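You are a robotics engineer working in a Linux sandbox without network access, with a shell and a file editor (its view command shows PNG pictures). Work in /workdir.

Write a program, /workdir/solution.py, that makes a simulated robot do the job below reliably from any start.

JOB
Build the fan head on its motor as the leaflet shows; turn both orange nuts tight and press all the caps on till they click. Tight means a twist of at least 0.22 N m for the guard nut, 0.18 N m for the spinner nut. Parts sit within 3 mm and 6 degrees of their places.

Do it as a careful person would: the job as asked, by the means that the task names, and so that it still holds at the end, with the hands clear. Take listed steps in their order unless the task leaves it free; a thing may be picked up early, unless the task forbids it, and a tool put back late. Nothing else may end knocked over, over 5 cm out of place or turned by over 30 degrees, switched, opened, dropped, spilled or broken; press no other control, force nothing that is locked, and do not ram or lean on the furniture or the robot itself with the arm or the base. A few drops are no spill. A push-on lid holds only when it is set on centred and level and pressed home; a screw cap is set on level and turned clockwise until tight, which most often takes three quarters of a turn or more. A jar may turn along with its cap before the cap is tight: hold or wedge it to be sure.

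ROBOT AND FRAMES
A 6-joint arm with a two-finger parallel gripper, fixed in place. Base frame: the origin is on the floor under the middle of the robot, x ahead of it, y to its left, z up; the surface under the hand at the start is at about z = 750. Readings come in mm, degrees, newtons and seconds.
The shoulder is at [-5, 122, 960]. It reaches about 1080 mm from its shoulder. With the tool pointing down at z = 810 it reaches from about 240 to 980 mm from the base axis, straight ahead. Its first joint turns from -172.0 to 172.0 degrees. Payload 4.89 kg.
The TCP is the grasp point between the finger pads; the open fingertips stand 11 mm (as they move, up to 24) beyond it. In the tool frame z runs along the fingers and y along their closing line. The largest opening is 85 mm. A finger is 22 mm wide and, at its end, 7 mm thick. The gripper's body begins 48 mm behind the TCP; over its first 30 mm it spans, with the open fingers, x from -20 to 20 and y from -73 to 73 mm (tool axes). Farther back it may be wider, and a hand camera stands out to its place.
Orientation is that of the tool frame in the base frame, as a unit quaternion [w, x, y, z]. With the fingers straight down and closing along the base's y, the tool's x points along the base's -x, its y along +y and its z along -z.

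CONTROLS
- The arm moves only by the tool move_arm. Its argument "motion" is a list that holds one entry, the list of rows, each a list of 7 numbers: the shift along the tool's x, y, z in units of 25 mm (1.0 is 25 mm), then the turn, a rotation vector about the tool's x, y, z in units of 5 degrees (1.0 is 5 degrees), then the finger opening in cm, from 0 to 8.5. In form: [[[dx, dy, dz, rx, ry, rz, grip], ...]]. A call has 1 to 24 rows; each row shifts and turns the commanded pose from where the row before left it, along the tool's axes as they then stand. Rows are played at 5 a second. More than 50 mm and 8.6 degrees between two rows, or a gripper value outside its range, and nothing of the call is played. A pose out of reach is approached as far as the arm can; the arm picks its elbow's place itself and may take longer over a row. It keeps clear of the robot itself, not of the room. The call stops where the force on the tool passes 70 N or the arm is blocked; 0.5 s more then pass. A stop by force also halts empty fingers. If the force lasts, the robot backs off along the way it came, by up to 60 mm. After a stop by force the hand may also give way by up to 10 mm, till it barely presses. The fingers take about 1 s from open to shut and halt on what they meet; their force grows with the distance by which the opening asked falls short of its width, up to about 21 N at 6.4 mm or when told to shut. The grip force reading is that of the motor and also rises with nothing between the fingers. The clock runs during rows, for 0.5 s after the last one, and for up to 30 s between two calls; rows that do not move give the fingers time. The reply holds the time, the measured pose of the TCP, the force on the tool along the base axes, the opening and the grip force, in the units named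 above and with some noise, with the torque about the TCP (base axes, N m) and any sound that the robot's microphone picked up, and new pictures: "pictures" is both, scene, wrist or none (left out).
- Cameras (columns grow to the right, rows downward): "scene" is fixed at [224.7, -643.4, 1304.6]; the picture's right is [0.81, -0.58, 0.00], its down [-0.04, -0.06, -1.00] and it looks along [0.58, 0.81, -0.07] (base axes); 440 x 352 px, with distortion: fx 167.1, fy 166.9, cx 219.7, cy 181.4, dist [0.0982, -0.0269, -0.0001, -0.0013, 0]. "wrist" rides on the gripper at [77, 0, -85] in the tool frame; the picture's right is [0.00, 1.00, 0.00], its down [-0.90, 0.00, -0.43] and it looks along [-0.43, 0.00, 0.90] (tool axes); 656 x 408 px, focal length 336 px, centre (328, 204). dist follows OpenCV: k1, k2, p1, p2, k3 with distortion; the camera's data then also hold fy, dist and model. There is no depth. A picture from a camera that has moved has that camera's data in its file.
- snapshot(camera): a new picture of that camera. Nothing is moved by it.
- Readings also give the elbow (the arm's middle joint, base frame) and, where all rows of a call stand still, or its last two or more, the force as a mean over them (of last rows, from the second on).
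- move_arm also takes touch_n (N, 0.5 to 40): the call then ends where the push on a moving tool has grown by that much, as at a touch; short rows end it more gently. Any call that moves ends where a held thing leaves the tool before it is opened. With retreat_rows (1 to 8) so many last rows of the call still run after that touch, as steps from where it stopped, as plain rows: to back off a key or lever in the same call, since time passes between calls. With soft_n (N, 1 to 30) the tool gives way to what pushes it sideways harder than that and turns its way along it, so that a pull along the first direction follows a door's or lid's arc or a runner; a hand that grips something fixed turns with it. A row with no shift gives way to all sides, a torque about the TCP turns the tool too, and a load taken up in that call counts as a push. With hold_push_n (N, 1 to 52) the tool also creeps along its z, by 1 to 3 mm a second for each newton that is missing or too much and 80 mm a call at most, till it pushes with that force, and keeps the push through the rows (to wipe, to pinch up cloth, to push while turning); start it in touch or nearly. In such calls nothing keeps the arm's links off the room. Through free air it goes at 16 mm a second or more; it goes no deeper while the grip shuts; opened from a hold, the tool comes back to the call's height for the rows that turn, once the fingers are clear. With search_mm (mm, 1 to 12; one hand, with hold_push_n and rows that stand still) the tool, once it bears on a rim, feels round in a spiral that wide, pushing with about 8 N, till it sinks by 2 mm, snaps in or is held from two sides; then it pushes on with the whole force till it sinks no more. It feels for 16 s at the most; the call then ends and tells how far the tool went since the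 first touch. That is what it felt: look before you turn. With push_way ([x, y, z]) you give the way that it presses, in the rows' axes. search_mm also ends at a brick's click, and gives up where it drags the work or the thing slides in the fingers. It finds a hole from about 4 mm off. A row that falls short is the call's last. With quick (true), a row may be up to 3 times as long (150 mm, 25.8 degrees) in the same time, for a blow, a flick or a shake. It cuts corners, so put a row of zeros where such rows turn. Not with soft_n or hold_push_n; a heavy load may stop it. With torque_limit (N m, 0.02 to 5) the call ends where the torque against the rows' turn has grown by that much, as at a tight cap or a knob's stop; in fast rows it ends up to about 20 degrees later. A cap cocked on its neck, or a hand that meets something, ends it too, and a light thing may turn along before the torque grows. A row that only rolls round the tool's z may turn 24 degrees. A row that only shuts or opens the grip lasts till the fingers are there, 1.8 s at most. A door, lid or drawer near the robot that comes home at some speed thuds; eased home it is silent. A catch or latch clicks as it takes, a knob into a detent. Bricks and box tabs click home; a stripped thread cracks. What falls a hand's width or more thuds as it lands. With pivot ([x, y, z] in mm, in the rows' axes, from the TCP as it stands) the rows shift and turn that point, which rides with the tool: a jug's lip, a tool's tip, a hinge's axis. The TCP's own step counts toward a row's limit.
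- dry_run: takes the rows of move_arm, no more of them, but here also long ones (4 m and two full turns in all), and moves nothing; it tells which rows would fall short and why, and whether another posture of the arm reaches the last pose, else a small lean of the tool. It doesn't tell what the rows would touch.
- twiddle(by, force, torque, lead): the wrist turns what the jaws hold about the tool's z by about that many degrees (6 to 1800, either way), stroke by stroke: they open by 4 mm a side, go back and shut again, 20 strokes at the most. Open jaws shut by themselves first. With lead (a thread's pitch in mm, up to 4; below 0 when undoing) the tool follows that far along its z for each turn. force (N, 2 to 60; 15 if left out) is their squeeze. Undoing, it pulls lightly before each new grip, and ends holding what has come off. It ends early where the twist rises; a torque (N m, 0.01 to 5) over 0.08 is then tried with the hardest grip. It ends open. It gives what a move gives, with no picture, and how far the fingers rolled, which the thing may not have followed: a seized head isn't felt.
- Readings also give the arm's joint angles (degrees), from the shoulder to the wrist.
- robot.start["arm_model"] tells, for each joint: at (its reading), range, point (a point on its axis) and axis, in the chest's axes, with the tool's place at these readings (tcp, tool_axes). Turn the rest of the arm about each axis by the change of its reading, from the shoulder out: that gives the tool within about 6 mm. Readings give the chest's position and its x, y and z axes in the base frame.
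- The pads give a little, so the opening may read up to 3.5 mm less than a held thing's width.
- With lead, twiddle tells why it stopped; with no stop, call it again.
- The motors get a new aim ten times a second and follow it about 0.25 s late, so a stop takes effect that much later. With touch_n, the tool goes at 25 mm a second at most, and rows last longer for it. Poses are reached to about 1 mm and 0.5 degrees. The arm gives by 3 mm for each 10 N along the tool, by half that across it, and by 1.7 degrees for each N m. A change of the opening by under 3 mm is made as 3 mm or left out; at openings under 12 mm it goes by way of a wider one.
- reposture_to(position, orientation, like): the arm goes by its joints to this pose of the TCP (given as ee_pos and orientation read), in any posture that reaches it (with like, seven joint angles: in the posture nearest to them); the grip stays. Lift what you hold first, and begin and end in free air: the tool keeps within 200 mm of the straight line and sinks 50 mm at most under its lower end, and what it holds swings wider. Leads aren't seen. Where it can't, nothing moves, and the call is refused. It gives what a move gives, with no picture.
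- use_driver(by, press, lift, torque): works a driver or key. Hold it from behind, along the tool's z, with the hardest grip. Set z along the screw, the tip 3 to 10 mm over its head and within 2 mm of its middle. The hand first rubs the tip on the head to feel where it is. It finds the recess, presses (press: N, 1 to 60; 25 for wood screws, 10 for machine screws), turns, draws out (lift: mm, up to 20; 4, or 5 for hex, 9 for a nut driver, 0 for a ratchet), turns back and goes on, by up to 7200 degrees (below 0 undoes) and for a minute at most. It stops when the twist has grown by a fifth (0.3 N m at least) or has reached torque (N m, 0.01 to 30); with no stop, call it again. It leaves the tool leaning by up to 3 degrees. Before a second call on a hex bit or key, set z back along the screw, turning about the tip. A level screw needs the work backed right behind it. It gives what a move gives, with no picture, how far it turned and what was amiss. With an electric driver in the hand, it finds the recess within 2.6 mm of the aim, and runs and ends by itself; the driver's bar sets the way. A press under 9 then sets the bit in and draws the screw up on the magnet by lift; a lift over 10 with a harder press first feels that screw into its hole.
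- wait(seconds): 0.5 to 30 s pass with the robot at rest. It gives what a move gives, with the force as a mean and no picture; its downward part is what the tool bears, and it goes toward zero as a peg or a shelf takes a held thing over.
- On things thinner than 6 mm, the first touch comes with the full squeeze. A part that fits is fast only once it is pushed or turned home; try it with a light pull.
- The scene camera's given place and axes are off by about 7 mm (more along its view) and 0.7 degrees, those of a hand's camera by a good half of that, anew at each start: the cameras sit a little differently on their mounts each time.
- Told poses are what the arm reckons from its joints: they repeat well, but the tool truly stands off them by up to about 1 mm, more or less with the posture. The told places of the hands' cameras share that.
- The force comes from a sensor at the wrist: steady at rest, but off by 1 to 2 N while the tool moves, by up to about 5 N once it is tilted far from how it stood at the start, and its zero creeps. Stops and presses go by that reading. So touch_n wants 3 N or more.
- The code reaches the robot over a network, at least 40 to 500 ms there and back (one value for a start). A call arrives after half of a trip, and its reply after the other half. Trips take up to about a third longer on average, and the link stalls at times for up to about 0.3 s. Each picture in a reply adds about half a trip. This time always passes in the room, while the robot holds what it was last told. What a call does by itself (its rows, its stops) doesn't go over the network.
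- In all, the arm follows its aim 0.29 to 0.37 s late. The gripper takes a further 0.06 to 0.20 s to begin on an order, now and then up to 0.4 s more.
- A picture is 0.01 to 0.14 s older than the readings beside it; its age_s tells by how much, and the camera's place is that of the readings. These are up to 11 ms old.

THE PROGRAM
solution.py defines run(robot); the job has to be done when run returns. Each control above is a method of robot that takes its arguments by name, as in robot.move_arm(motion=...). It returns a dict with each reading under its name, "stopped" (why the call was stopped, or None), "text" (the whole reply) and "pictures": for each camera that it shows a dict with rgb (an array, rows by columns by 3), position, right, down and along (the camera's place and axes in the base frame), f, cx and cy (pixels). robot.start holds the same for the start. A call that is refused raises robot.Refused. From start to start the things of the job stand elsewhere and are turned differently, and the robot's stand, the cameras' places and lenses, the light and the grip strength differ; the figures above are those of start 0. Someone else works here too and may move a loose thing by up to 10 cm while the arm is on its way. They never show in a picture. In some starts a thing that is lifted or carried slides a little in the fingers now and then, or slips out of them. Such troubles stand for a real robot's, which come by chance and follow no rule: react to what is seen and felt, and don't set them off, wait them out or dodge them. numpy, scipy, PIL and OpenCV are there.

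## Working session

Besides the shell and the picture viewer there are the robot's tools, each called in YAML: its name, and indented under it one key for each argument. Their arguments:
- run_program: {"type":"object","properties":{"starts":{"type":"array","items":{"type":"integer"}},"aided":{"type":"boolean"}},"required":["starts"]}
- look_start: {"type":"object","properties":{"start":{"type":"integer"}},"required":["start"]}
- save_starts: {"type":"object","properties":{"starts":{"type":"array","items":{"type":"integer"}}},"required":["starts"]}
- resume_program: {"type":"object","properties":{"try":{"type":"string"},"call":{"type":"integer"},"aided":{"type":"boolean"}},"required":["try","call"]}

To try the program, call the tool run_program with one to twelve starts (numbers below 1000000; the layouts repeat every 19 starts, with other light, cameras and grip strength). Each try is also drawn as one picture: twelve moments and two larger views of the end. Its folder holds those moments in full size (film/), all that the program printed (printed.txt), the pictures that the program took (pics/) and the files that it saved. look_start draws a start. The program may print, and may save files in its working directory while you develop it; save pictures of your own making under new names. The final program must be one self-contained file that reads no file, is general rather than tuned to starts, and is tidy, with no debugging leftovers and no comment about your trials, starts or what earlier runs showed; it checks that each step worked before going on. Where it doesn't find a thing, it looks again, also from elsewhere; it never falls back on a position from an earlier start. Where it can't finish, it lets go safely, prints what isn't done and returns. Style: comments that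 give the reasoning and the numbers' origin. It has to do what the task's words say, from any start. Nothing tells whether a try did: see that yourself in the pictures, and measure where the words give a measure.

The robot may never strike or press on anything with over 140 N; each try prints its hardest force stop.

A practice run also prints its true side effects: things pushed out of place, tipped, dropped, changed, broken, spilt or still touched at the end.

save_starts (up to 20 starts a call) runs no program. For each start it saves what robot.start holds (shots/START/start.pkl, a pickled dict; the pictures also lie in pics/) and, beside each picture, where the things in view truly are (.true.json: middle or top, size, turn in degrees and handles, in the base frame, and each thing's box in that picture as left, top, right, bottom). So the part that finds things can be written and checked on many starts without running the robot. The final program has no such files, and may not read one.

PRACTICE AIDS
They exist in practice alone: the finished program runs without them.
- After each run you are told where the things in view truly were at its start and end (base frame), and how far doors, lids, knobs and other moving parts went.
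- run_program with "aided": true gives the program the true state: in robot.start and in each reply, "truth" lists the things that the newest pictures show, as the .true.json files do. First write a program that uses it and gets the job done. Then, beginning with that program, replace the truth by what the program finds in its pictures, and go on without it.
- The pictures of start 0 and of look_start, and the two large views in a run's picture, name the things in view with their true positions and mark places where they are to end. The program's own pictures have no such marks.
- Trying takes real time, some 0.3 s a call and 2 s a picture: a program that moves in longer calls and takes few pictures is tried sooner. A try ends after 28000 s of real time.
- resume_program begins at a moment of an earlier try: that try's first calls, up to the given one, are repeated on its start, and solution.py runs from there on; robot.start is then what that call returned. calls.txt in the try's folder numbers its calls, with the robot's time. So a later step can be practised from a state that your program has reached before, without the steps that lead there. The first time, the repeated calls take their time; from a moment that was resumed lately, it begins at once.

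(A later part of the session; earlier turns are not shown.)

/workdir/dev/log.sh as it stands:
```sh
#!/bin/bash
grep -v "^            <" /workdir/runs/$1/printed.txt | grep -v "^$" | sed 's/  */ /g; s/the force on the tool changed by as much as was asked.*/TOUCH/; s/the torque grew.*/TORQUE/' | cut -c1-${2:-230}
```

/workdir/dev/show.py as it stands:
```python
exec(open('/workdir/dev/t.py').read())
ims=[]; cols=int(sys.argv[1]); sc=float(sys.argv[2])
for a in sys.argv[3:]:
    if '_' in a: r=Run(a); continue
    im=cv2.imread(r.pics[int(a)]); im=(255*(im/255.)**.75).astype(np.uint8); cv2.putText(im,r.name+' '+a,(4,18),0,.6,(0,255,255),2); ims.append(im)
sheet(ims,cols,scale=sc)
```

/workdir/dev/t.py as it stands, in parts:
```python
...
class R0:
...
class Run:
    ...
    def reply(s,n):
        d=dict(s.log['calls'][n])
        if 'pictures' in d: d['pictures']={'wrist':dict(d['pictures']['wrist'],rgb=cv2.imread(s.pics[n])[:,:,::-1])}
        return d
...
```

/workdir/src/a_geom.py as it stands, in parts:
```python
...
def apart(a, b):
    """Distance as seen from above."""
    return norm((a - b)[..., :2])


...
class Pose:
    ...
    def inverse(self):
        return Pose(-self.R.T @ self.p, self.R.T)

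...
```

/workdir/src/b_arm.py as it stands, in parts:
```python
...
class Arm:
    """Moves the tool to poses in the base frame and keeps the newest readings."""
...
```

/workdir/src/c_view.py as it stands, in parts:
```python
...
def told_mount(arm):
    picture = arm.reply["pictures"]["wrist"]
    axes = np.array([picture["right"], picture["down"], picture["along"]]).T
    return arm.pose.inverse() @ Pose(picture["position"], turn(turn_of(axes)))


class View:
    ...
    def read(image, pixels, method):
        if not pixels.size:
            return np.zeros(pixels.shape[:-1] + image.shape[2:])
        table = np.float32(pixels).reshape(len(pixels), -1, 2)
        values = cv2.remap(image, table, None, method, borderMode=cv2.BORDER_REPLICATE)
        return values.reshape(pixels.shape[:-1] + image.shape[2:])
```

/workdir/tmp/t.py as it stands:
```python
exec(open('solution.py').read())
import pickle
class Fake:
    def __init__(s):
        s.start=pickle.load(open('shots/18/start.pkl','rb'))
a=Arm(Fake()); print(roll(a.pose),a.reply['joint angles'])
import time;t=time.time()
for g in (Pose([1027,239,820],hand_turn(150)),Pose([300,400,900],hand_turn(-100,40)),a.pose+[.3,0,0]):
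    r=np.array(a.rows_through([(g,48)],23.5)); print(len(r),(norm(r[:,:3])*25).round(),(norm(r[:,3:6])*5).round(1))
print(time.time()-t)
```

View /workdir/runs/018_start10/film.png

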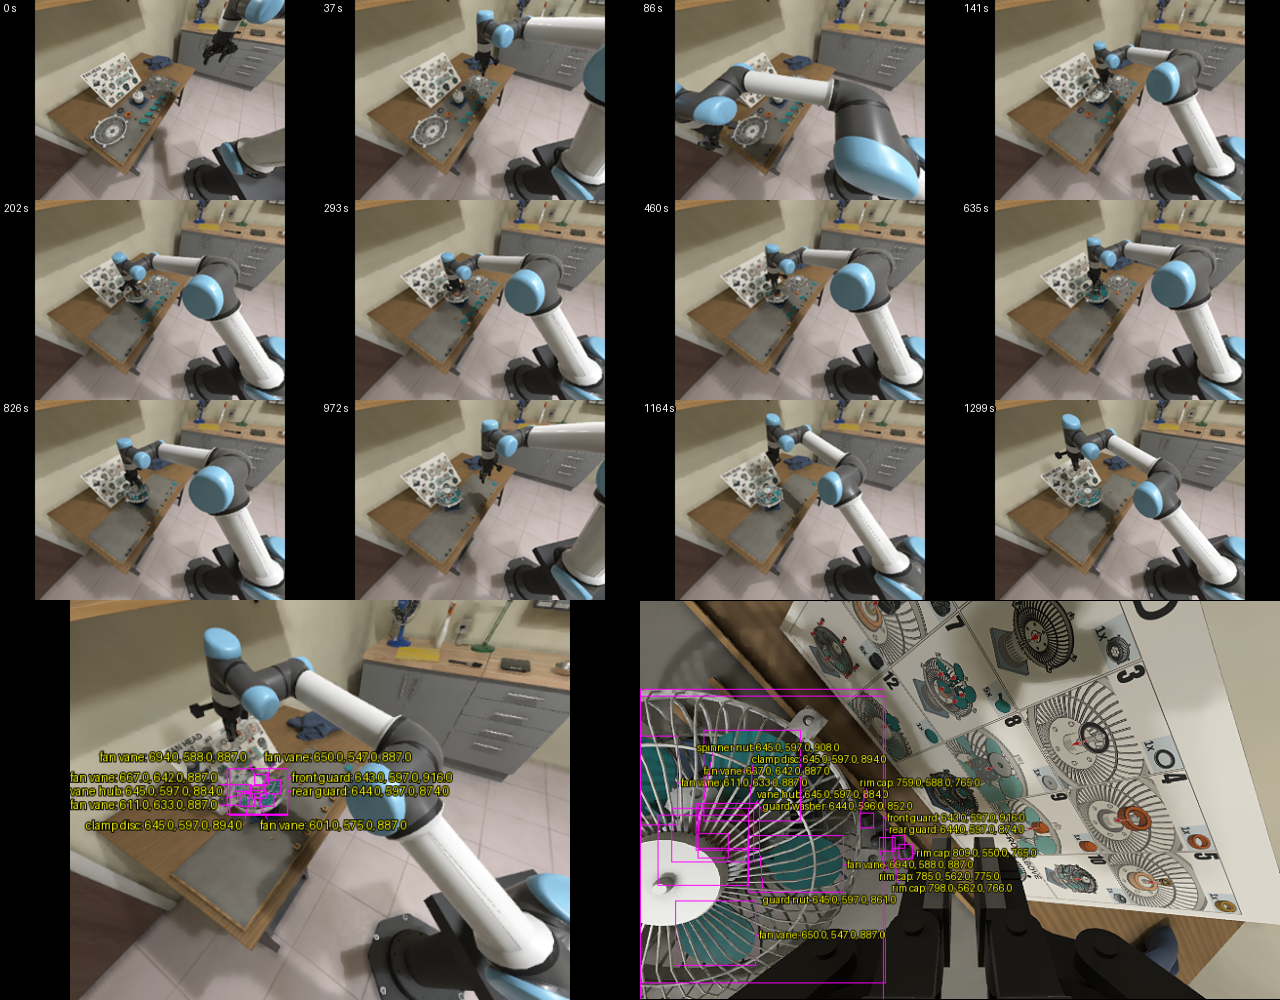

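```bash
cd /workdir; python - <<'E'
exec(open('dev/t.py').read())
r=Run('018_start10')
for n in range(272,285):
    d=r.log['calls'][n]
    T=[(t['name'],t['centre'],t['yaw']) for t in d.get('truth') or [] if 'front guard' in t['name'] or 'motor' in t['name'] or 'tray' in t['name']]
    print(n,round(d['clock'],1),r.tray.inverse()(d['ee_pos']),d['force'],d['ft_torque'],d.get('joint angles'),'pic' if 'pictures' in d else '',T)
print(r.log['calls'][279]['text'][:900])
print(r.log['calls'][280]['text'][:700])
print(sorted({t['name'] for d in r.log['calls'].values() for t in d.get('truth') or []}))
E
python dev/show.py 2 1 018_start10 274 275 280 284
```

```text
272 829.2 [ -1.3   -0.47 251.97] [0.8, 0.1, -0.7] [0.01, 0.12, 0.0] [31.7, 45.8, 0.0, 45.0, 90.8, 89.7, -103.0] pic [('front guard', [666.0, 535.0, 916.0], 15.0), ('motor housing', [668.0, 534.0, 833.0], -45.0)]
273 831.4 [  -0.91 -120.96  241.17] [0.6, -0.4, 0.1] [0.09, 0.1, 0.01] [29.5, 27.3, 0.0, 76.9, 104.2, 89.9, -105.3] pic [('front guard', [666.0, 535.0, 916.0], 15.0)]
274 837.8 [ 269.28 -277.67  266.97] [0.3, 0.0, 0.3] [0.01, 0.07, 0.0] [1.3, 17.0, 0.0, 87.6, 104.4, 90.1, -118.8] pic [('front guard', [666.0, 535.0, 916.0], 15.0)]
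275 841.2 [ 301.87 -160.63   84.67] [0.4, -0.3, -0.4] [0.04, 0.05, 0.01] [8.9, 41.2, 0.0, 80.4, 125.4, 99.4, -111.4] pic [('front guard', [666.0, 535.0, 916.0], 15.0)]
276 845.0 [ 302.29 -160.91   42.27] [0.2, -0.3, -0.2] [0.05, 0.06, 0.01] [8.8, 44.4, 0.0, 81.8, 129.9, 99.4, -111.4]  [('front guard', [666.0, 535.0, 916.0], 15.0)]
277 847.0 [ 302.3  -161.2    29.37] [-0.2, 0.3, -0.6] [-0.01, -0.02, 0.02] [8.8, 45.5, 0.0, 82.1, 131.3, 99.4, -111.5]  [('front guard', [666.0, 535.0, 916.0], 15.0)]
278 848.6 [ 302.3  -161.2    29.27] [0.0, -0.1, -0.5] [0.03, 0.0, 0.02] [8.8, 45.5, 0.0, 82.1, 131.3, 99.4, -111.5]  [('front guard', [666.0, 535.0, 916.0], 15.0)]
279 852.6 [201.17 -54.68  90.97] [-0.2, -0.7, -0.5] [0.12, -0.03, 0.03] [17.0, 45.0, 0.0, 74.1, 128.7, 91.2, -175.1]  [('front guard', [666.0, 535.0, 916.0], 15.0)]
280 855.6 [121.31  53.75  88.27] [23.3, -14.9, 33.4] [1.96, 1.88, -0.56] [24.3, 57.0, 0.0, 51.4, 117.8, 88.2, -166.1] pic [('front guard', [655.0, 573.0, 916.0], 39.0), ('motor housing', [656.0, 573.0, 833.0], -20.0), ('fan head tray', [636.0, 502.0, 764.0], -45.0)]
281 859.1 [ 39.36  93.85 146.47] [5.7, -5.0, -3.3] [0.02, -0.03, -0.02] [32.6, 60.4, 0.0, 36.5, 107.1, 97.3, -164.6]  [('front guard', [629.0, 598.0, 921.0], 56.0), ('motor housing', [638.0, 597.0, 838.0], -3.0)]
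282 860.7 [ 41.04  95.99 150.37] [8.9, -1.7, -1.1] [-0.03, -0.11, -0.13] [32.4, 60.5, 0.0, 35.8, 106.7, 96.8, -164.5]  [('front guard', [634.0, 598.0, 920.0], 57.0), ('motor housing', [641.0, 597.0, 836.0], -3.0)]
283 868.4 [ 50.95 105.03 117.87] [0.8, 0.0, 0.9] [0.08, 0.1, 0.02] [30.5, 65.8, 0.0, 28.8, 102.1, 91.5, -169.3]  [('front guard', [643.0, 597.0, 916.0], 57.0), ('motor housing', [645.0, 597.0, 833.0], -3.0)]
284 872.0 [ 55.4   96.3  183.07] [0.1, -0.3, -0.5] [0.07, 0.02, 0.04] [30.5, 59.6, 0.0, 32.6, 102.9, 93.2, -165.0] pic [('front guard', [643.0, 597.0, 916.0], 57.0)]
clock: 852.6
ee_pos: [770.4, 351.7, 848.8]
orientation: [-0.006, 0.991, 0.104, 0.084]
force: [-0.2, -0.7, -0.5]
ft_torque: [0.12, -0.03, 0.03]
opening: 13.7
grasp_force: 31.9
joint angles: [17.0, 45.0, 0.0, 74.1, 128.7, 91.2, -175.1]
elbow: [344.9, 93.9, 1261.0]
out of reach, approached as far as the arm can: row 15 (row 15: joint 6 at its end (1 is at the shoulder); short by 8.0 mm and 3.0 degrees)
joints allow a turn about the tool's z of: [350.0, 0.0]
chest position: [0.1, -0.0, 960.0]
chest axes: [[1.0, 0.0001, 0.0], [-0.0001, 1.0, 0.0], [0.0, 0.0, 1.0]]
clock: 855.6
ee_pos: [791.5, 484.7, 846.1]
orientation: [-0.042, 0.992, 0.091, 0.072]
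force: [23.3, -14.9, 33.4]
ft_torque: [1.96, 1.88, -0.56]
opening: 13.7
grasp_force: 31.5
joint angles: [24.3, 57.0, 0.0, 51.4, 117.8, 88.2, -166.1]
elbow: [381.7, 152.9, 1190.9]
joints allow a turn about the tool's z of: [340.0, 0.0]
chest position: [-0.2, -0.8, 959.9]
chest axes: [[1.0, 0.0, 0.0002], [0.0, 1.0, 0.001], [-0.0002, -0.001, 1.0]]
['clamp disc', 'drive collar', 'fan head leaflet', 'fan head tray', 'fan vane', 'front guard', 'guard nut', 'guard washer', 'hub cap', 'motor housing', 'rear guard', 'rim cap', 'spinner nut', 'vane hub']
```

View /workdir/tmp/m.png

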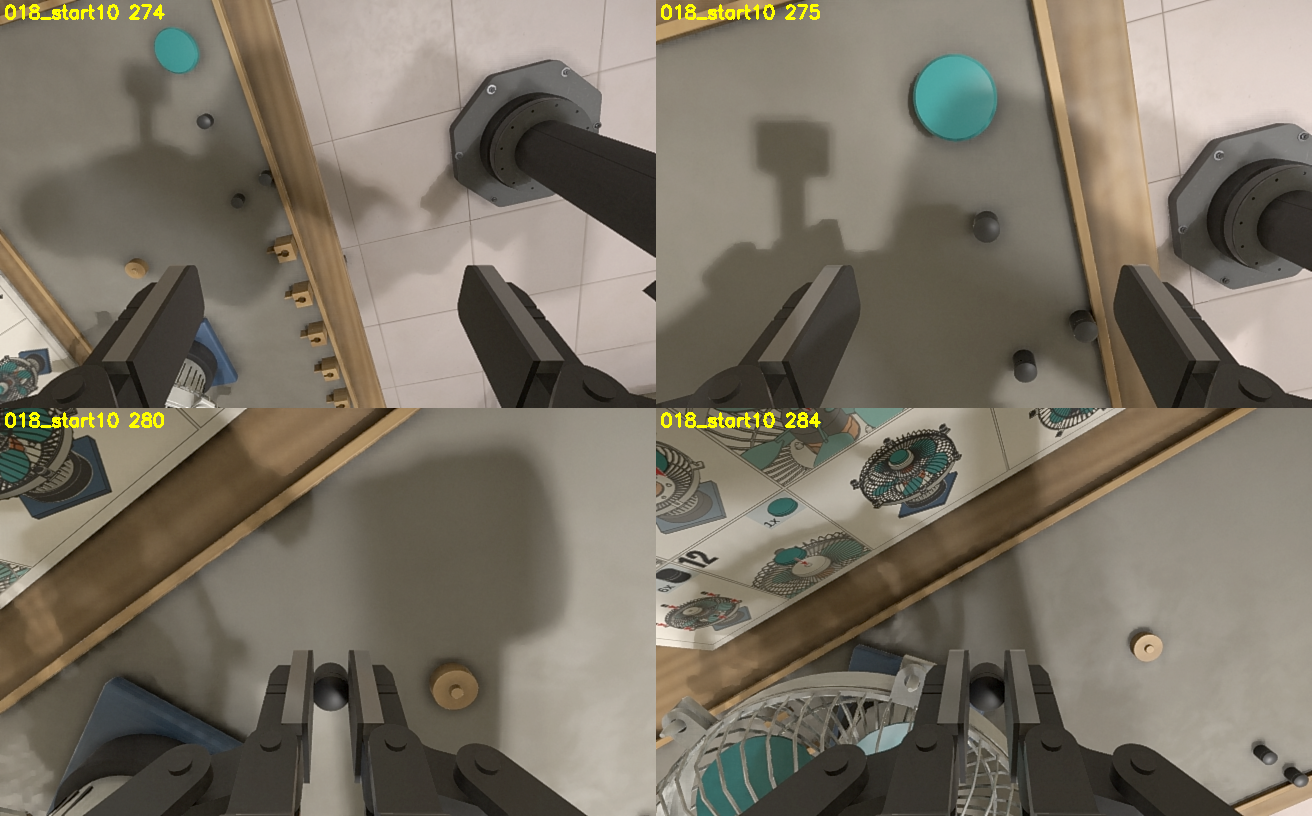

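```bash
cd /workdir; dev/log.sh 018_start11 220 | awk '($1>=50&&$1<=72)||$1>=150' | grep -v "TOUCH\|choose" | head -64; python - <<'E'
exec(open('dev/t.py').read())
r=Run('018_start17'); print(sorted(r.pics)); print(r.mount.p, told_mount(Arm(R0(r.reply(0)))).p if 0 in r.pics else '')
for n in range(0,12):
    d=r.log['calls'][n]
    T=[(t['name'],t['centre'],t['yaw']) for t in d.get('truth') or [] if 'motor' in t['name']]
    print(n,round(d['clock'],1),d['ee_pos'],d['force'],'pic' if 'pictures' in d else '',T)
E
```

```text
 50 137 grasp plan cost 0.6 held [ 0.1 0. 19.2] w 61 ([-155.1 69.4 28.2] yaw -45 lean 0) -> ([ 0.1 0.1 112.2] yaw -60 lean 0) => True w 50.2
 52 144 check_hold => None moved [-0.4 -0.1 1. ] turned [0.1 0.4 0. ] err [-0.2 -0.4 -2.3] tilt 0
 54 148 lower 15 => True [-0. 0.5 94. ] goal [ 0. 0. 93.]
 56 152 check_seat guard washer => <guard washer [-0.3 0.6 92. ] yaw -15.2 tilt 0.5 q 0.54 err [-0.7 -0.7 -1.5] tilt 0> 
 56 152 INSTALL guard nut 3 cpu 14
 58 159 inspect <guard nut [-220. -125. 0.3] yaw 15.0 tilt 0.0 q 0.00 err [-0.6 -1. -0.7] tilt 0> => <guard nut [-219.9 -124.2 -0. ] yaw 0.0 tilt 0.0 q 0.64 err [ 0.1 -0.5 -1. ] tilt 0> 
 63 167 grasp plan cost 0.0 held [ 0. 0. 25.2] w 61.5 ([-219.9 -124.2 25.2] yaw -45 lean 0) -> ([ 0. 0. 128.2] yaw -60 lean 0) => False w 61.9
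 65 174 inspect <guard nut [-219.9 -124.2 -0. ] yaw 0.0 tilt 0.0 q 0.64 err [ 0.1 -0.5 -1. ] tilt 0> => <guard nut [-220.3 -124.3 -0. ] yaw 0.0 tilt 0.0 q 0.67 err [-0.3 -0.4 -1. ] tilt 0> 
 68 181 grasp plan cost 0.1 held [ 0.2 0. 25.3] w 61.5 ([-220.3 -124.2 25.3] yaw 60 lean 0) -> ([ -0. 0.1 128.3] yaw 45 lean 0) => True w 50.2
 70 188 check_hold => None moved [-0.2 0. 0.5] turned [ 0.1 -0.3 -0. ] err [-0.7 -0.3 -1.4] tilt 0
 72 191 lower 5 => True [ 0.2 0.1 102.3] goal [ 0. 0. 103.]
 151 422 check_hold => None moved [-0.1 -0.2 0.4] turned [-0.1 1.7 1.8] err [-1.4 0. -1.7] tilt 2 dyaw 2.2
 151 422 follow_hub => ([-13.4 10.6 134. ] yaw 97 lean 0) <vane hub [ -0.3 0.5 118. ] yaw 25.3 tilt 0.4 q 0.66 err [-0.7 0.4 -1. ] tilt 4 dyaw -0.7>
 153 426 lower 11 => True [-13.4 11.1 139.5] goal [-13.4 10.6 134. ]
 156 432 press [630.3 445. 894. ] => 891.13 
 157 436 follow_hub => ([-12.6 11.1 134. ] yaw 94 lean 0) <vane hub [ -0.2 0.3 118. ] yaw 21.8 tilt 0.4 q 0.66 err [-0.8 0.1 -1. ] tilt 5 dyaw -1.2>
 157 436 check_seat vane => <vane [-12.7 11.3 133.5] yaw 91.0 tilt 11.8 q 0.65 err [-0.5 -0.5 -2.2] tilt 12 dyaw -0.0> 
 157 436 INSTALL vane 8 cpu 21
 159 442 inspect <vane [ -0.3 -194.1 27.7] yaw 44.6 tilt 10.0 q 0.68 err [-0. -0.2 1. ] tilt 28 dyaw -0.4> => <vane [ -2.2 -192.2 31.6] yaw 44.8 tilt 28.2 q 0.74 err [-1.4 -0.6 -1.8] tilt 28 dyaw -0.2> 
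 163 451 grasp plan cost 6.2 held [-0.1 0. 20.5] w 21 ([ -8.1 -188. 50.8] yaw 52 lean 21) -> ([ 12.7 -1. 154.2] yaw -50 lean 10) => True w 9.1
 164 453 [ -8.9 -187.1 174.5] F [-0.2, -0.2, 0.3] w 0.0 stopped in row 8: the held thing left the tool; the commanded pose is now the measured one
 164 453 !! put_on the arm was stopped in row 8: the held thing left the tool; the commanded pose is now the measured one
 165 454 [ -9.1 -187.2 174.5] F [0.0, -0.1, 0.3] w 0.0 heard: thud, thud, thud
 168 463 look_for_fallen => None true [([689.0, 25.0, -753.0], 163)] 
 170 471 inspect <vane [ 69.8 -193.7 26.9] yaw 44.7 tilt 10.2 q 0.68 err [0.5 0.4 0.1] tilt 28 dyaw -0.3> => <vane [ 68.1 -192. 32.1] yaw 45.1 tilt 28.3 q 0.75 err [-0.8 -0.2 -1.2] tilt 28 dyaw 0.1> 
 174 481 grasp plan cost 6.0 held [-5.2 -0. 20. ] w 21 ([ 62.3 -191.2 52. ] yaw 52 lean 24) -> ([ 9.4 -0.6 153.5] yaw -50 lean 5) => True w 9.1
 176 489 check_hold => None moved [-0.5 -0.1 0.3] turned [1.1 0.2 0.7] err [-0.4 -0.7 -2.3] tilt 1 dyaw 0.1
 176 489 follow_hub => ([ 16.2 0.1 134. ] yaw -48 lean 0) <vane hub [ -0.3 0.9 118. ] yaw 24.1 tilt 0.4 q 0.66 err [-0.5 0.6 -1. ] tilt 5 dyaw 1.1>
 179 492 lower 11 => False [ 16.2 -0.4 149. ] goal [ 16.2 0.1 134. ]
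 183 497 lower 11 => False [ 15.8 -0.2 146.1] goal [ 16.2 0.1 134. ]
 184 501 [ 6.1 -0.8 164.5] F [1.2, 0.8, 1.3] w 9.1 the tool went since the first touch: [-0.3, -0.8, -3.6] / stopped in row 3: it sank and bears again, or is held from two sides; the commanded pose is now the measured o
 184 501 search => False [ 16.5 -0.3 141.9]
 185 502 check_hold => None moved [ 0. -0. 0.1] turned [-0.2 -1.1 0.3] err [ 1.5 -2.5 -4.9] tilt 0 dyaw -0.1
 185 502 follow_hub => ([ 16.3 -0.6 134. ] yaw -50 lean 0) <vane hub [ -0.2 0.8 118. ] yaw 22.0 tilt 0.4 q 0.66 err [-0.5 0.5 -1. ] tilt 3 dyaw -0.0>
 188 507 lower 11 => False [ 16.2 -1.1 141.8] goal [ 16.3 -0.6 134. ]
 192 511 lower 11 => False [ 16.2 -0.7 149.1] goal [ 16.3 -0.6 134. ]
 193 515 [ 10.1 -0.4 158.9] F [0.1, 0.2, 1.6] w 9.1 the tool went since the first touch: [0.7, -0.6, -9.3] / stopped in row 3: it sank and bears again, or is held from two sides; the commanded pose is now the measured o
 193 515 search => True [ 17.2 -0.6 138.8]
 196 522 press [643.5 414.9 894. ] => 891.03 
 197 525 follow_hub => ([ 16.2 0.2 134. ] yaw -48 lean 0) <vane hub [ -0.3 0.9 118. ] yaw 24.1 tilt 0.4 q 0.66 err [-0.5 0.7 -1. ] tilt 2 dyaw 0.1>
 197 525 check_seat vane => <vane [ 16.9 -0. 134.2] yaw -52.2 tilt 9.0 q 0.70 err [-1.3 0. -1.8] tilt 9 dyaw -0.2> 
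 197 525 INSTALL vane 9 cpu 26
 199 532 inspect <vane [ 140.2 -193.6 26.8] yaw 45.2 tilt 10.8 q 0.69 err [-0.2 -0.5 -0.3] tilt 28 dyaw 0.2> => <vane [ 138. -191.3 31.9] yaw 44.7 tilt 28.1 q 0.71 err [-0.9 -0.6 -1.4] tilt 28 dyaw -0.3> 
 203 541 grasp plan cost 6.1 held [-1.5 0. 21. ] w 21 ([ 131.9 -188.7 51.8] yaw 52 lean 21) -> ([ -9.7 -5.3 154.3] yaw 168 lean 10) => True w 9.1
 205 550 check_hold => None moved [-0.5 -0. 0.5] turned [ 1.2 -0. 0.4] err [-1.3 0.7 -1.9] tilt 1 dyaw -0.7
 205 550 follow_hub => ([-13.5 -8.4 134. ] yaw 168 lean 0) <vane hub [ 0.2 0.7 118. ] yaw 24.3 tilt 0.4 q 0.66 err [-0.3 0.1 -1. ] tilt 2 dyaw 0.3>
 207 553 lower 11 => True [-13.3 -9. 139.3] goal [-13.5 -8.4 134. ]
 210 560 press [616.4 430.5 894. ] => 891.53 
 211 564 follow_hub => ([-14.1 -8.7 134. ] yaw 167 lean 0) <vane hub [ -0.2 0.2 118. ] yaw 23.4 tilt 0.4 q 0.66 err [ 0. 0. -1.] tilt 0 dyaw -0.6>
 211 564 check_seat vane => <vane [-14.7 -8.9 134.5] yaw 163.8 tilt 7.7 q 0.64 err [ 0.1 -0.1 -1.9] tilt 8 dyaw -0.2> 
 211 564 INSTALL vane 10 cpu 27
 214 572 look_for_fallen 0 => None true [([689.0, 25.0, -753.0], 163)] 
 218 584 survey 0 => None 
 221 600 look_for_fallen 1 => None true [([689.0, 25.0, -753.0], 163)] 
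 225 610 survey 1 => None 
 227 624 inspect <vane [ 331.6 -202.5 33.5] yaw 9.9 tilt 9.1 q 0.30 err [ 89.5 -334.8 -103.7] tilt 8 dyaw 61.9> => None 
 230 633 look_for_fallen 2 => None true [([689.0, 25.0, -753.0], 163)] 
 234 645 survey 2 => None 
 237 660 look_for_fallen 3 => None true [([689.0, 25.0, -753.0], 163)] 
 241 672 survey 3 => None 
 244 687 look_for_fallen 4 => None true [([689.0, 25.0, -753.0], 163)] 
 248 698 survey 4 => None 
 251 713 look_for_fallen 5 => None true [([689.0, 25.0, -753.0], 163)] 
 255 724 survey 5 => None 
[0, 1, 2, 3, 4, 5, 6, 7]
[ 81.37   4.11 -87.89] [ 76.2   0.  -85.6]
0 0.0 [602.5, -48.2, 1040.3] [0.0, 0.0, 0.0] pic []
1 1.9 [657.6, -53.0, 1100.5] [-0.5, 0.6, -0.6] pic []
2 5.0 [603.5, 253.2, 1101.1] [-0.1, -0.4, -0.6] pic []
3 7.6 [660.0, 459.7, 1047.5] [-0.2, -0.4, 0.0] pic []
4 11.7 [702.4, 489.4, 939.9] [-0.4, 0.3, 0.5] pic [('motor housing', [704.0, 499.0, 833.0], -45.0)]
5 13.8 [702.4, 489.3, 939.8] [-0.4, -0.2, -0.6] pic [('motor housing', [704.0, 499.0, 833.0], -45.0)]
6 16.0 [702.1, 489.6, 939.7] [0.2, 0.5, -0.1] pic []
7 18.2 [702.6, 489.7, 940.9] [0.1, 0.1, -0.1] pic []
8 20.6 [706.5, 489.4, 945.3] [0.0, -0.4, -0.4]  []
9 23.7 [706.7, 489.4, 931.8] [0.4, -0.1, 0.2]  []
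10 24.9 [706.6, 489.4, 931.8] [0.5, -0.2, -0.4]  []
11 26.4 [706.5, 489.6, 951.4] [0.2, 0.2, -0.5]  []
```

```bash
cd /workdir; python dev/show.py 3 0.75 018_start17 0 2 3 4 5 6 7 018_start11 158 159
```

```text
(no output)
```

View /workdir/tmp/m.png

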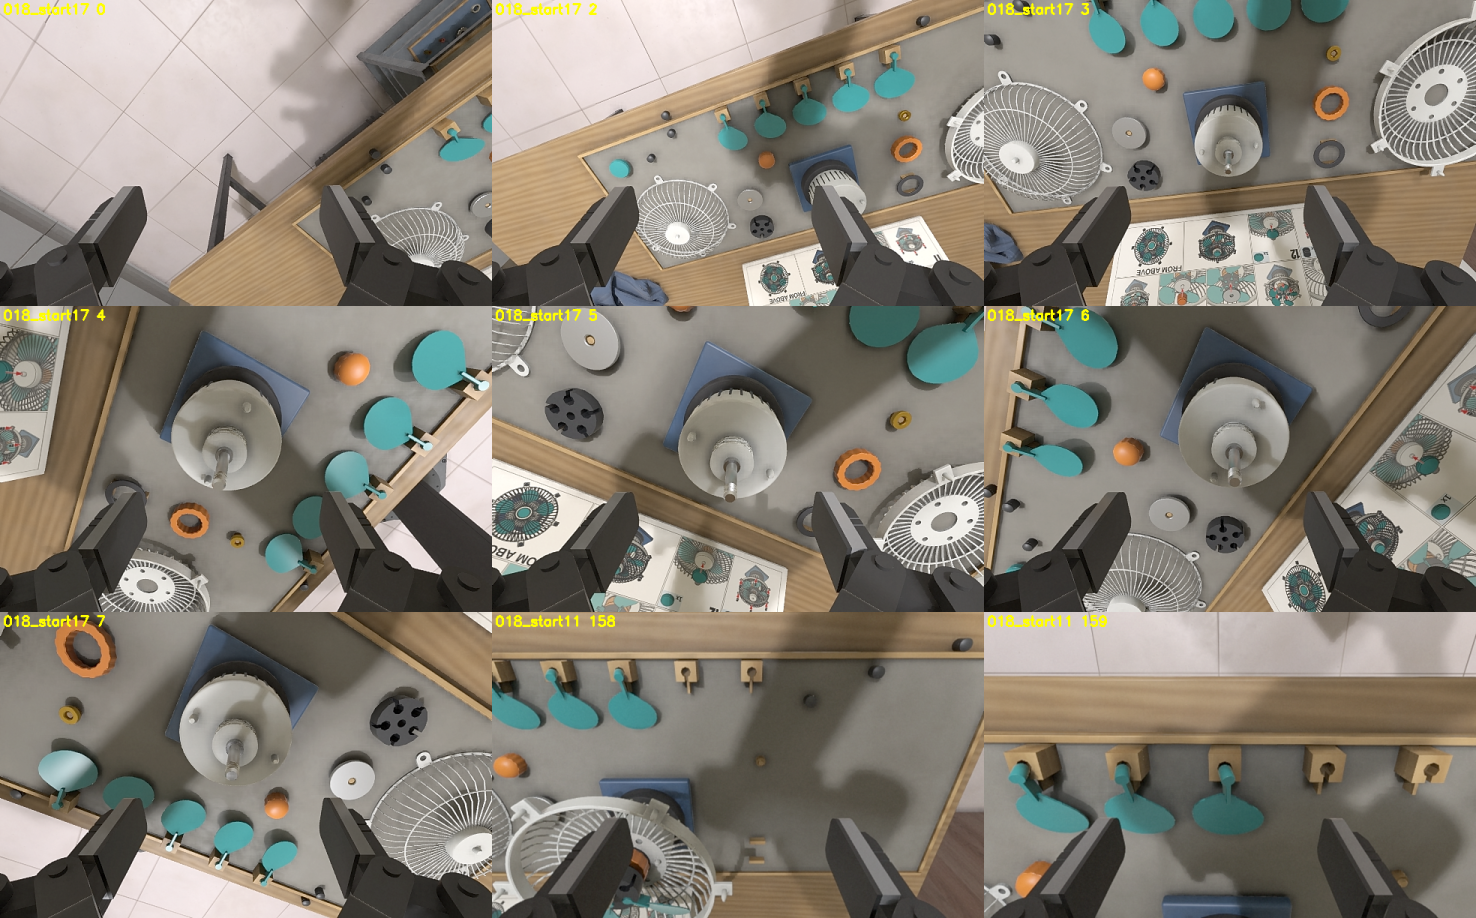

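```bash
cd /workdir; grep -c "out of reach" runs/01[78]*/printed.txt | grep -v ":0"; grep -h "out of reach" runs/01[78]*/printed.txt | sed 's/  */ /g' | cut -c1-170 | head; python - <<'E'
exec(open('dev/t.py').read())
for name in sorted(glob.glob('runs/018*')):
    r=Run(name[5:]); last={}; out=[]
    for n,d in r.log['calls'].items():
        for t in d.get('truth') or []:
            p=r.tray.inverse()(t['centre'])
            if t['name']=='fan vane' and p[2]<22 and p[1]<-120:
                k=round(p[0]/70); s=t['tilt']>20
                if s and not last.get(k,(0,0))[0]: out.append((k,last.get(k,(0,0))[1],n))
                last[k]=(s,n)
    print(r.name,out)
E
dev/log.sh 018_start11 200 | awk '($1>=59&&$1<=63)'; dev/log.sh 018_start2 200 | awk '($1>=211&&$1<=218)'; dev/log.sh 018_start12 200 | awk '($1>=14&&$1<=21)'
```

```text
runs/018_start10/printed.txt:1
 279 853 [201.2 -54.7 91. ] F [-0.2, -0.7, -0.5] w 13.7 out of reach, approached as far as the arm can: row 15 (row 15: joint 6 at its end (1 is at the shoulder); sho
018_start10 [(-2, 40, 41), (-1, 40, 41), (0, 40, 41), (1, 40, 41), (2, 40, 41)]
018_start11 [(-2, 42, 43), (-1, 42, 43), (0, 42, 43), (1, 42, 43), (2, 42, 43)]
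018_start12 [(-2, 44, 45), (-1, 44, 45), (0, 44, 45), (1, 44, 45), (2, 44, 45)]
018_start14 [(-2, 50, 51), (-1, 50, 51), (0, 50, 51), (1, 50, 51), (2, 50, 51)]
018_start15 [(-2, 34, 35), (-1, 34, 35), (0, 34, 35), (1, 34, 35), (2, 34, 35)]
018_start16 [(2, 0, 0), (-2, 39, 40), (-1, 39, 40), (1, 39, 40), (0, 40, 41)]
018_start17 []
018_start2 [(-2, 40, 41), (-1, 40, 41), (0, 40, 41), (1, 40, 41), (2, 40, 41)]
018_start3 [(-2, 42, 43), (-1, 42, 43), (0, 42, 43), (1, 42, 43), (2, 42, 43)]
018_start5 [(-2, 35, 36), (-1, 35, 36), (0, 35, 36), (1, 35, 36), (2, 35, 36)]
018_start7 [(-2, 34, 35), (-1, 34, 35), (0, 34, 35), (1, 34, 35), (2, 34, 35)]
 60 163 [-220.3 -123.4 32.5] F [0.5, 0.6, 1.2] w 61.9 stopped in row 5: TOUCH
 61 164 [-220.2 -123.6 32.5] F [0.1, 0.9, 1.7] w 61.9 stopped in row 3: TOUCH
 63 167 grasp plan cost 0.0 held [ 0. 0. 25.2] w 61.5 ([-219.9 -124.2 25.2] yaw -45 lean 0) -> ([ 0. 0. 128.2] yaw -60 lean 0) => False w 61.9
 63 167 choose => plan cost 0.7 held [ 0. 0. 25.2] w 61.5 ([-219.9 -124.2 25.2] yaw 60 lean 0) -> ([ 0. 0. 128.2] yaw 45 lean 0) 
 211 606 follow_hub => ([ 3.4 -16.1 134. ] yaw -123 lean 0) <vane hub [ -0.1 0. 118. ] yaw 21.0 tilt 0.3 q 0.68 err [-0.8 0.4 -0.8] tilt 0 dyaw -1.0>
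 211 606 check_seat vane => <vane [ 3.8 -16.7 134.4] yaw -118.4 tilt 7.8 q 0.62 err [-1.4 0.2 -1.8] tilt 8 dyaw -0.4> 
 211 606 INSTALL clamp disc 11 cpu 41
 211 606 choose => plan cost 4.1 held [-2.8 -0. 21. ] w 64 ([160.8 -12.5 29.2] yaw 105 lean 10) -> ([ 6.2 -1.7 154.2] yaw 120 lean 10) 
 213 616 inspect <clamp disc [155.2 -9.3 9. ] yaw 0.0 tilt 0.0 q 0.41 err [ 0.3 0.8 -0.3] tilt 0> => <clamp disc [155.1 -9.9 8.9] yaw 0.0 tilt 0.0 q 0.72 err [-0.2 0.4 -0.3] tilt 0> 
 213 616 choose => plan cost 2.9 held [-2.8 0. 21. ] w 64 ([160.6 -13. 29.1] yaw 105 lean 10) -> ([ 6.2 -1.7 154.2] yaw 120 lean 10) 
 215 621 [160.3 -12.7 39.1] F [1.3, -1.2, 0.9] w 64.4 stopped in row 4: TOUCH
 216 622 [160.1 -12.5 39. ] F [1.3, -0.7, 1.5] w 64.4 stopped in row 3: TOUCH
 218 625 grasp plan cost 2.9 held [-2.8 0. 21. ] w 64 ([160.6 -13. 29.1] yaw 105 lean 10) -> ([ 6.2 -1.7 154.2] yaw 120 lean 10) => False w 64.4
 218 625 choose => plan cost 3.9 held [ 3.2 0. 20.6] w 64 ([157. -8.7 29.7] yaw 165 lean 15) -> ([ 1.6 1.6 154.8] yaw 180 lean 15) 
 15 51 inspect <guard nut [-104.4 -73.9 -0. ] yaw 0.0 tilt 0.0 q 0.73 err [ 0.7 1.2 -0.6] tilt 0> => <guard nut [-104.2 -74.6 -0. ] yaw 0.0 tilt 0.0 q 0.61 err [ 0.4 0.5 -0.6] tilt 0> 
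 15 51 choose => plan cost 0.0 held [ 0. 0. 25.2] w 61.5 ([-104.2 -74.6 25.2] yaw 15 lean 0) -> ([-220. -125. 25.5] yaw 30 lean 0) 
 19 61 grasp plan cost 0.0 held [ 0. 0. 25.2] w 61.5 ([-104.2 -74.6 25.2] yaw 15 lean 0) -> ([-220. -125. 25.5] yaw 30 lean 0) => False w 62.1
 19 61 choose => plan cost 0.7 held [ 0. 0. 25.2] w 61.5 ([-104.2 -74.6 25.2] yaw 120 lean 0) -> ([-220. -140. 25.5] yaw 135 lean 0) 
 21 68 inspect <guard nut [-104.2 -74.6 -0. ] yaw 0.0 tilt 0.0 q 0.61 err [-30.6 -41.5 -0.6] tilt 0> => None 
```

```bash
cd /workdir; dev/log.sh 018_start5 200 | awk '($1>=113&&$1<=140)||($1>=372&&$1<=410)' | grep -v "TOUCH\|choose\|!!"
```

```text
 114 419 grasp plan cost 0.7 held [ 0.6 0. 24.3] w 31 ([-154.4 -84.5 32.3] yaw 45 lean 0) -> ([ 0.1 0.4 136.3] yaw 30 lean 0) => True w 18.8
 115 423 [-144. -78. 189.5] F [-0.7, -0.1, 1.3] w 0.0 heard: thud / stopped in row 14: the held thing left the tool; the commanded pose is now the measured one
 119 435 look_for_fallen => None true [([-124.0, -67.0, 3.0], 180)] <drive collar [-124. -68.2 -0. ] yaw 0.0 tilt 0.0 q 0.65 err [-0.6 -1.1 0.2] tilt 180>
 121 443 inspect <drive collar [-124. -68.2 -0. ] yaw 0.0 tilt 0.0 q 0.65 err [-0.6 -1.1 0.2] tilt 180> => <drive collar [-124.1 -67.4 -0. ] yaw 0.0 tilt 0.0 q 0.70 err [-0.2 -0.6 0.2] tilt 180> 
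 124 451 grasp plan cost 2.2 held [-0.2 -0. 26.2] w 31 ([-128.7 -68.7 25.8] yaw -30 lean 10) -> ([ -4.8 0. 137.8] yaw -46 lean 10) => True w 17.6
 125 455 [-114.3 -61.1 189. ] F [-0.3, 0.2, 1.2] w 0.0 heard: thud / stopped in row 15: the held thing left the tool; the commanded pose is now the measured one
 129 468 look_for_fallen => None true [([-119.0, -98.0, 3.0], 180)] <drive collar [-118.5 -98.2 -0. ] yaw 0.0 tilt 0.0 q 0.71 err [-0.2 -0.1 0.2] tilt 180>
 131 476 inspect <drive collar [-118.5 -98.2 -0. ] yaw 0.0 tilt 0.0 q 0.71 err [-0.2 -0.1 0.2] tilt 180> => <drive collar [-118.4 -97.6 -0. ] yaw 0.0 tilt 0.0 q 0.68 err [0.3 0.2 0.2] tilt 180> 
 134 484 grasp plan cost 1.4 held [ 0.3 0. 25.1] w 31 ([-119.6 -98.9 25.1] yaw 0 lean 5) -> ([ -1.2 -1.2 137.1] yaw -0 lean 5) => True w 18.8
 135 490 check_hold => None moved [ 0.2 -0.1 0.6] turned [ 0. -1.5 -0. ] err [ 0.1 0.2 -0.2] tilt 180
 138 495 lower 38 => False [ 0.6 -0.1 146.7] goal [ 0. 0. 112.]
 139 504 [ 0.3 -0.9 137.2] F [-0.7, 0.7, 1.6] w 18.8 the tool went since the first touch: [0.3, -0.4, -31.5] / stopped in row 3: it sank and bears again, or is held from two sides; the commanded pose 
 139 504 search => True [ 0.7 -0.4 111.4]
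 373 1236 grasp plan cost 5.1 held [-8.4 0. 28.7] w 25.6 ([-319.4 -232.5 20.7] yaw 45 lean 0) -> ([ 57.5 -105. 162.7] yaw 75 lean 0) => True w 13.6
 374 1240 [-154.1 -177.5 205.6] F [-0.4, -0.2, 0.6] w 0.0 heard: thud / stopped in row 20: the held thing left the tool; the commanded pose is now the measured one
 378 1252 look_for_fallen => None true [([-154.0, -174.0, 7.0], 0)] <rim cap [-153.5 -174.2 0. ] yaw 0.0 tilt 0.0 q 0.62 err [ 0.2 -0.6 0.3] tilt 0>
 380 1261 inspect <rim cap [-153.5 -174.2 0. ] yaw 0.0 tilt 0.0 q 0.62 err [ 0.2 -0.6 0.3] tilt 0> => <rim cap [-153.7 -174. -0. ] yaw 0.0 tilt 0.0 q 0.56 err [ 0.2 -0.4 0.2] tilt 0> 
 383 1270 grasp plan cost 4.9 held [-6.1 0. 29. ] w 25.6 ([-159. -170.7 29. ] yaw -75 lean 0) -> ([ 56.2 -103.2 163. ] yaw 75 lean 0) => True w 13.6
 385 1279 check_hold => None moved [ 0.1 -0. 0. ] turned [-0. -0.4 0. ] err [-0.3 -0.2 -0.8] tilt 1
 387 1284 lower 8 => True [ 53.8 -97.2 133.8] goal [ 53.2 -97.7 134. ]
 390 1292 [ 54.5 -101.4 170.6] F [-3.8, -1.5, 23.5] w 0.0 heard: snap
 390 1292 press [707. 427.1 906.2] => 905.53 
 391 1296 check_seat rim cap => <rim cap [ 53.8 -97.2 133.3] yaw 150.0 tilt 0.5 q 0.47 err [-0.2 0. 0.6] tilt 0> 
 391 1296 INSTALL rim cap 19 cpu 113
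 395 1311 which_way_round <rim cap [-190.7 -235.4 -1. ] yaw -135.0 tilt 90.0 q 0.67 err [-1. -0.6 0.2] tilt 88> => <rim cap [-190.7 -235.4 -1. ] yaw -135.0 tilt 90.0 q 0.67 err [-1. -0.6 0.2] tilt 88>
 395 1311 inspect <rim cap [-190.6 -233.5 -1. ] yaw -135.0 tilt 90.0 q 0.61 err [0.3 0.8 0.2] tilt 88> => <rim cap [-190.7 -235.4 -1. ] yaw -135.0 tilt 90.0 q 0.67 err [-1. -0.6 0.2] tilt 88> 
 399 1322 grasp plan cost 0.8 held [-8.8 -0. 18.6] w 25.6 ([-191.7 -244.3 17.6] yaw 38 lean 0) -> ([-191.9 -170.3 25.3] yaw -37 lean 0) => True w 13.2
 402 1332 lower 12 => True [-182.2 -168.7 12.1] goal [-183.1 -168.9 6.7]
 404 1336 put_down => None <rim cap [-183.1 -168.9 6.7] yaw 150.1 tilt 90.0 q 0.00 err [ 2.5 3.2 -0.1] tilt 90>
 408 1354 which_way_round <rim cap [-182.6 -172.9 7. ] yaw 135.0 tilt 90.0 q 0.58 err [0.2 0.3 0.2] tilt 90> => <rim cap [-182.6 -172.9 7. ] yaw 135.0 tilt 90.0 q 0.58 err [0.2 0.3 0.2] tilt 90> 
 408 1354 inspect <rim cap [-183.1 -168.9 6.7] yaw 150.1 tilt 90.0 q 0.00 err [ 2.5 3.2 -0.1] tilt 90> => <rim cap [-182.6 -172.9 7. ] yaw 135.0 tilt 90.0 q 0.58 err [0.2 0.3 0.2] tilt 90> 
```

```bash
cd /workdir; python - <<'E'
exec(open('dev/t.py').read())
for name,rng,k in (('018_start11',range(58,64),'guard nut'),('018_start2',range(213,219),'clamp disc'),('018_start12',range(15,22),'guard nut')):
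    r=Run(name); print(name)
    for n in rng:
        d=r.log['calls'][n]; p=r.tray.inverse()(d['ee_pos'])
        T=[(t['name'],r.tray.inverse()(t['centre']).round().tolist(),t['tilt']) for t in d.get('truth') or [] if apart(r.tray.inverse()(t['centre']),p)<(100 if n==rng[0] else 0) or k in t['name']]
        print(n,round(d['clock'],1),p,d['force'],d['ft_torque'],(d['stopped'] or '')[:18],T)
E
python dev/show.py 2 1 018_start11 58 018_start2 213 018_start5 111 131
```

```text
018_start11
58 158.7 [-219.63 -125.83   79.96] [0.1, -0.2, 0.0] [0.02, 0.03, 0.01]  [('drive collar', [-154.0, -85.0, 12.0], 0), ('fan vane', [-141.0, -163.0, 16.0], 28), ('guard nut', [-220.0, -124.0, 8.0], 0), ('rim cap', [-209.0, -163.0, 8.0], 0), ('rim cap', [-279.0, -196.0, 8.0], 0)]
59 161.7 [-219.71 -124.21   38.86] [-0.2, -0.2, 0.3] [0.04, 0.0, 0.01]  [('guard nut', [-220.0, -124.0, 8.0], 0)]
60 163.3 [-220.35 -123.43   32.46] [0.5, 0.6, 1.2] [-0.04, 0.06, 0.01] stopped in row 5:  [('guard nut', [-220.0, -124.0, 8.0], 0)]
61 164.5 [-220.2  -123.57   32.46] [0.1, 0.9, 1.7] [-0.06, 0.01, 0.01] stopped in row 3:  [('guard nut', [-220.0, -124.0, 8.0], 0)]
62 165.4 [-220.41 -123.93   32.66] [0.0, 0.6, 0.2] [-0.07, 0.02, 0.01]  [('guard nut', [-220.0, -124.0, 8.0], 0)]
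63 167.2 [-219.7  -124.49   80.26] [-0.2, 0.3, -0.3] [-0.04, 0.0, 0.0]  [('guard nut', [-220.0, -124.0, 8.0], 0)]
018_start2
213 615.8 [161.58 -12.18  84.27] [0.3, -1.3, 1.0] [0.13, 0.06, 0.0]  [('clamp disc', [156.0, -10.0, 12.0], 0), ('spinner nut', [170.0, -79.0, 12.0], 0)]
214 619.6 [161.37 -13.53  43.47] [1.1, -0.2, 0.9] [-0.01, 0.18, 0.03]  [('clamp disc', [156.0, -10.0, 12.0], 0)]
215 621.1 [160.31 -12.75  39.07] [1.3, -1.2, 0.9] [0.15, 0.21, 0.02] stopped in row 4:  [('clamp disc', [156.0, -10.0, 12.0], 0)]
216 622.4 [160.09 -12.54  38.97] [1.3, -0.7, 1.5] [0.08, 0.21, 0.03] stopped in row 3:  [('clamp disc', [156.0, -10.0, 12.0], 0)]
217 623.5 [160.02 -12.61  40.07] [1.6, -0.6, 0.7] [0.06, 0.24, 0.04]  [('clamp disc', [156.0, -10.0, 12.0], 0)]
218 625.3 [161.09 -13.38  83.67] [1.3, -0.6, 0.4] [0.06, 0.2, 0.01]  [('clamp disc', [156.0, -10.0, 12.0], 0)]
018_start12
15 51.0 [-104.44  -74.2    80.06] [0.0, -0.1, 0.5] [0.02, 0.0, 0.01]  [('drive collar', [-155.0, -85.0, 12.0], 0), ('fan vane', [-140.0, -162.0, 18.0], 11), ('fan vane', [-70.0, -163.0, 18.0], 11), ('guard nut', [-104.0, -75.0, 8.0], 0)]
16 54.2 [-104.3   -74.2    39.16] [-0.4, 0.6, 0.3] [-0.08, -0.05, 0.0]  [('guard nut', [-112.0, -24.0, 8.0], 0)]
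17 56.1 [-104.02  -74.62   24.96] [-0.1, -0.2, -0.2] [0.02, 0.01, 0.01]  [('guard nut', [-112.0, -24.0, 8.0], 0)]
18 58.1 [-104.02  -74.62   24.96] [0.0, -0.5, 0.1] [0.05, 0.01, 0.0]  [('guard nut', [-112.0, -24.0, 8.0], 0)]
19 61.0 [-104.3   -74.76   80.66] [-0.5, -1.0, -0.5] [0.12, -0.07, -0.02]  [('guard nut', [-112.0, -24.0, 8.0], 0)]
20 65.3 [-135.24 -189.53  229.56] [0.0, 0.5, -0.2] [-0.08, 0.01, 0.0]  [('guard nut', [-112.0, -24.0, 8.0], 0)]
21 68.5 [-104.66  -75.12   80.26] [-0.2, 0.6, 0.1] [-0.1, -0.02, 0.0]  [('guard nut', [-112.0, -24.0, 8.0], 0)]
```

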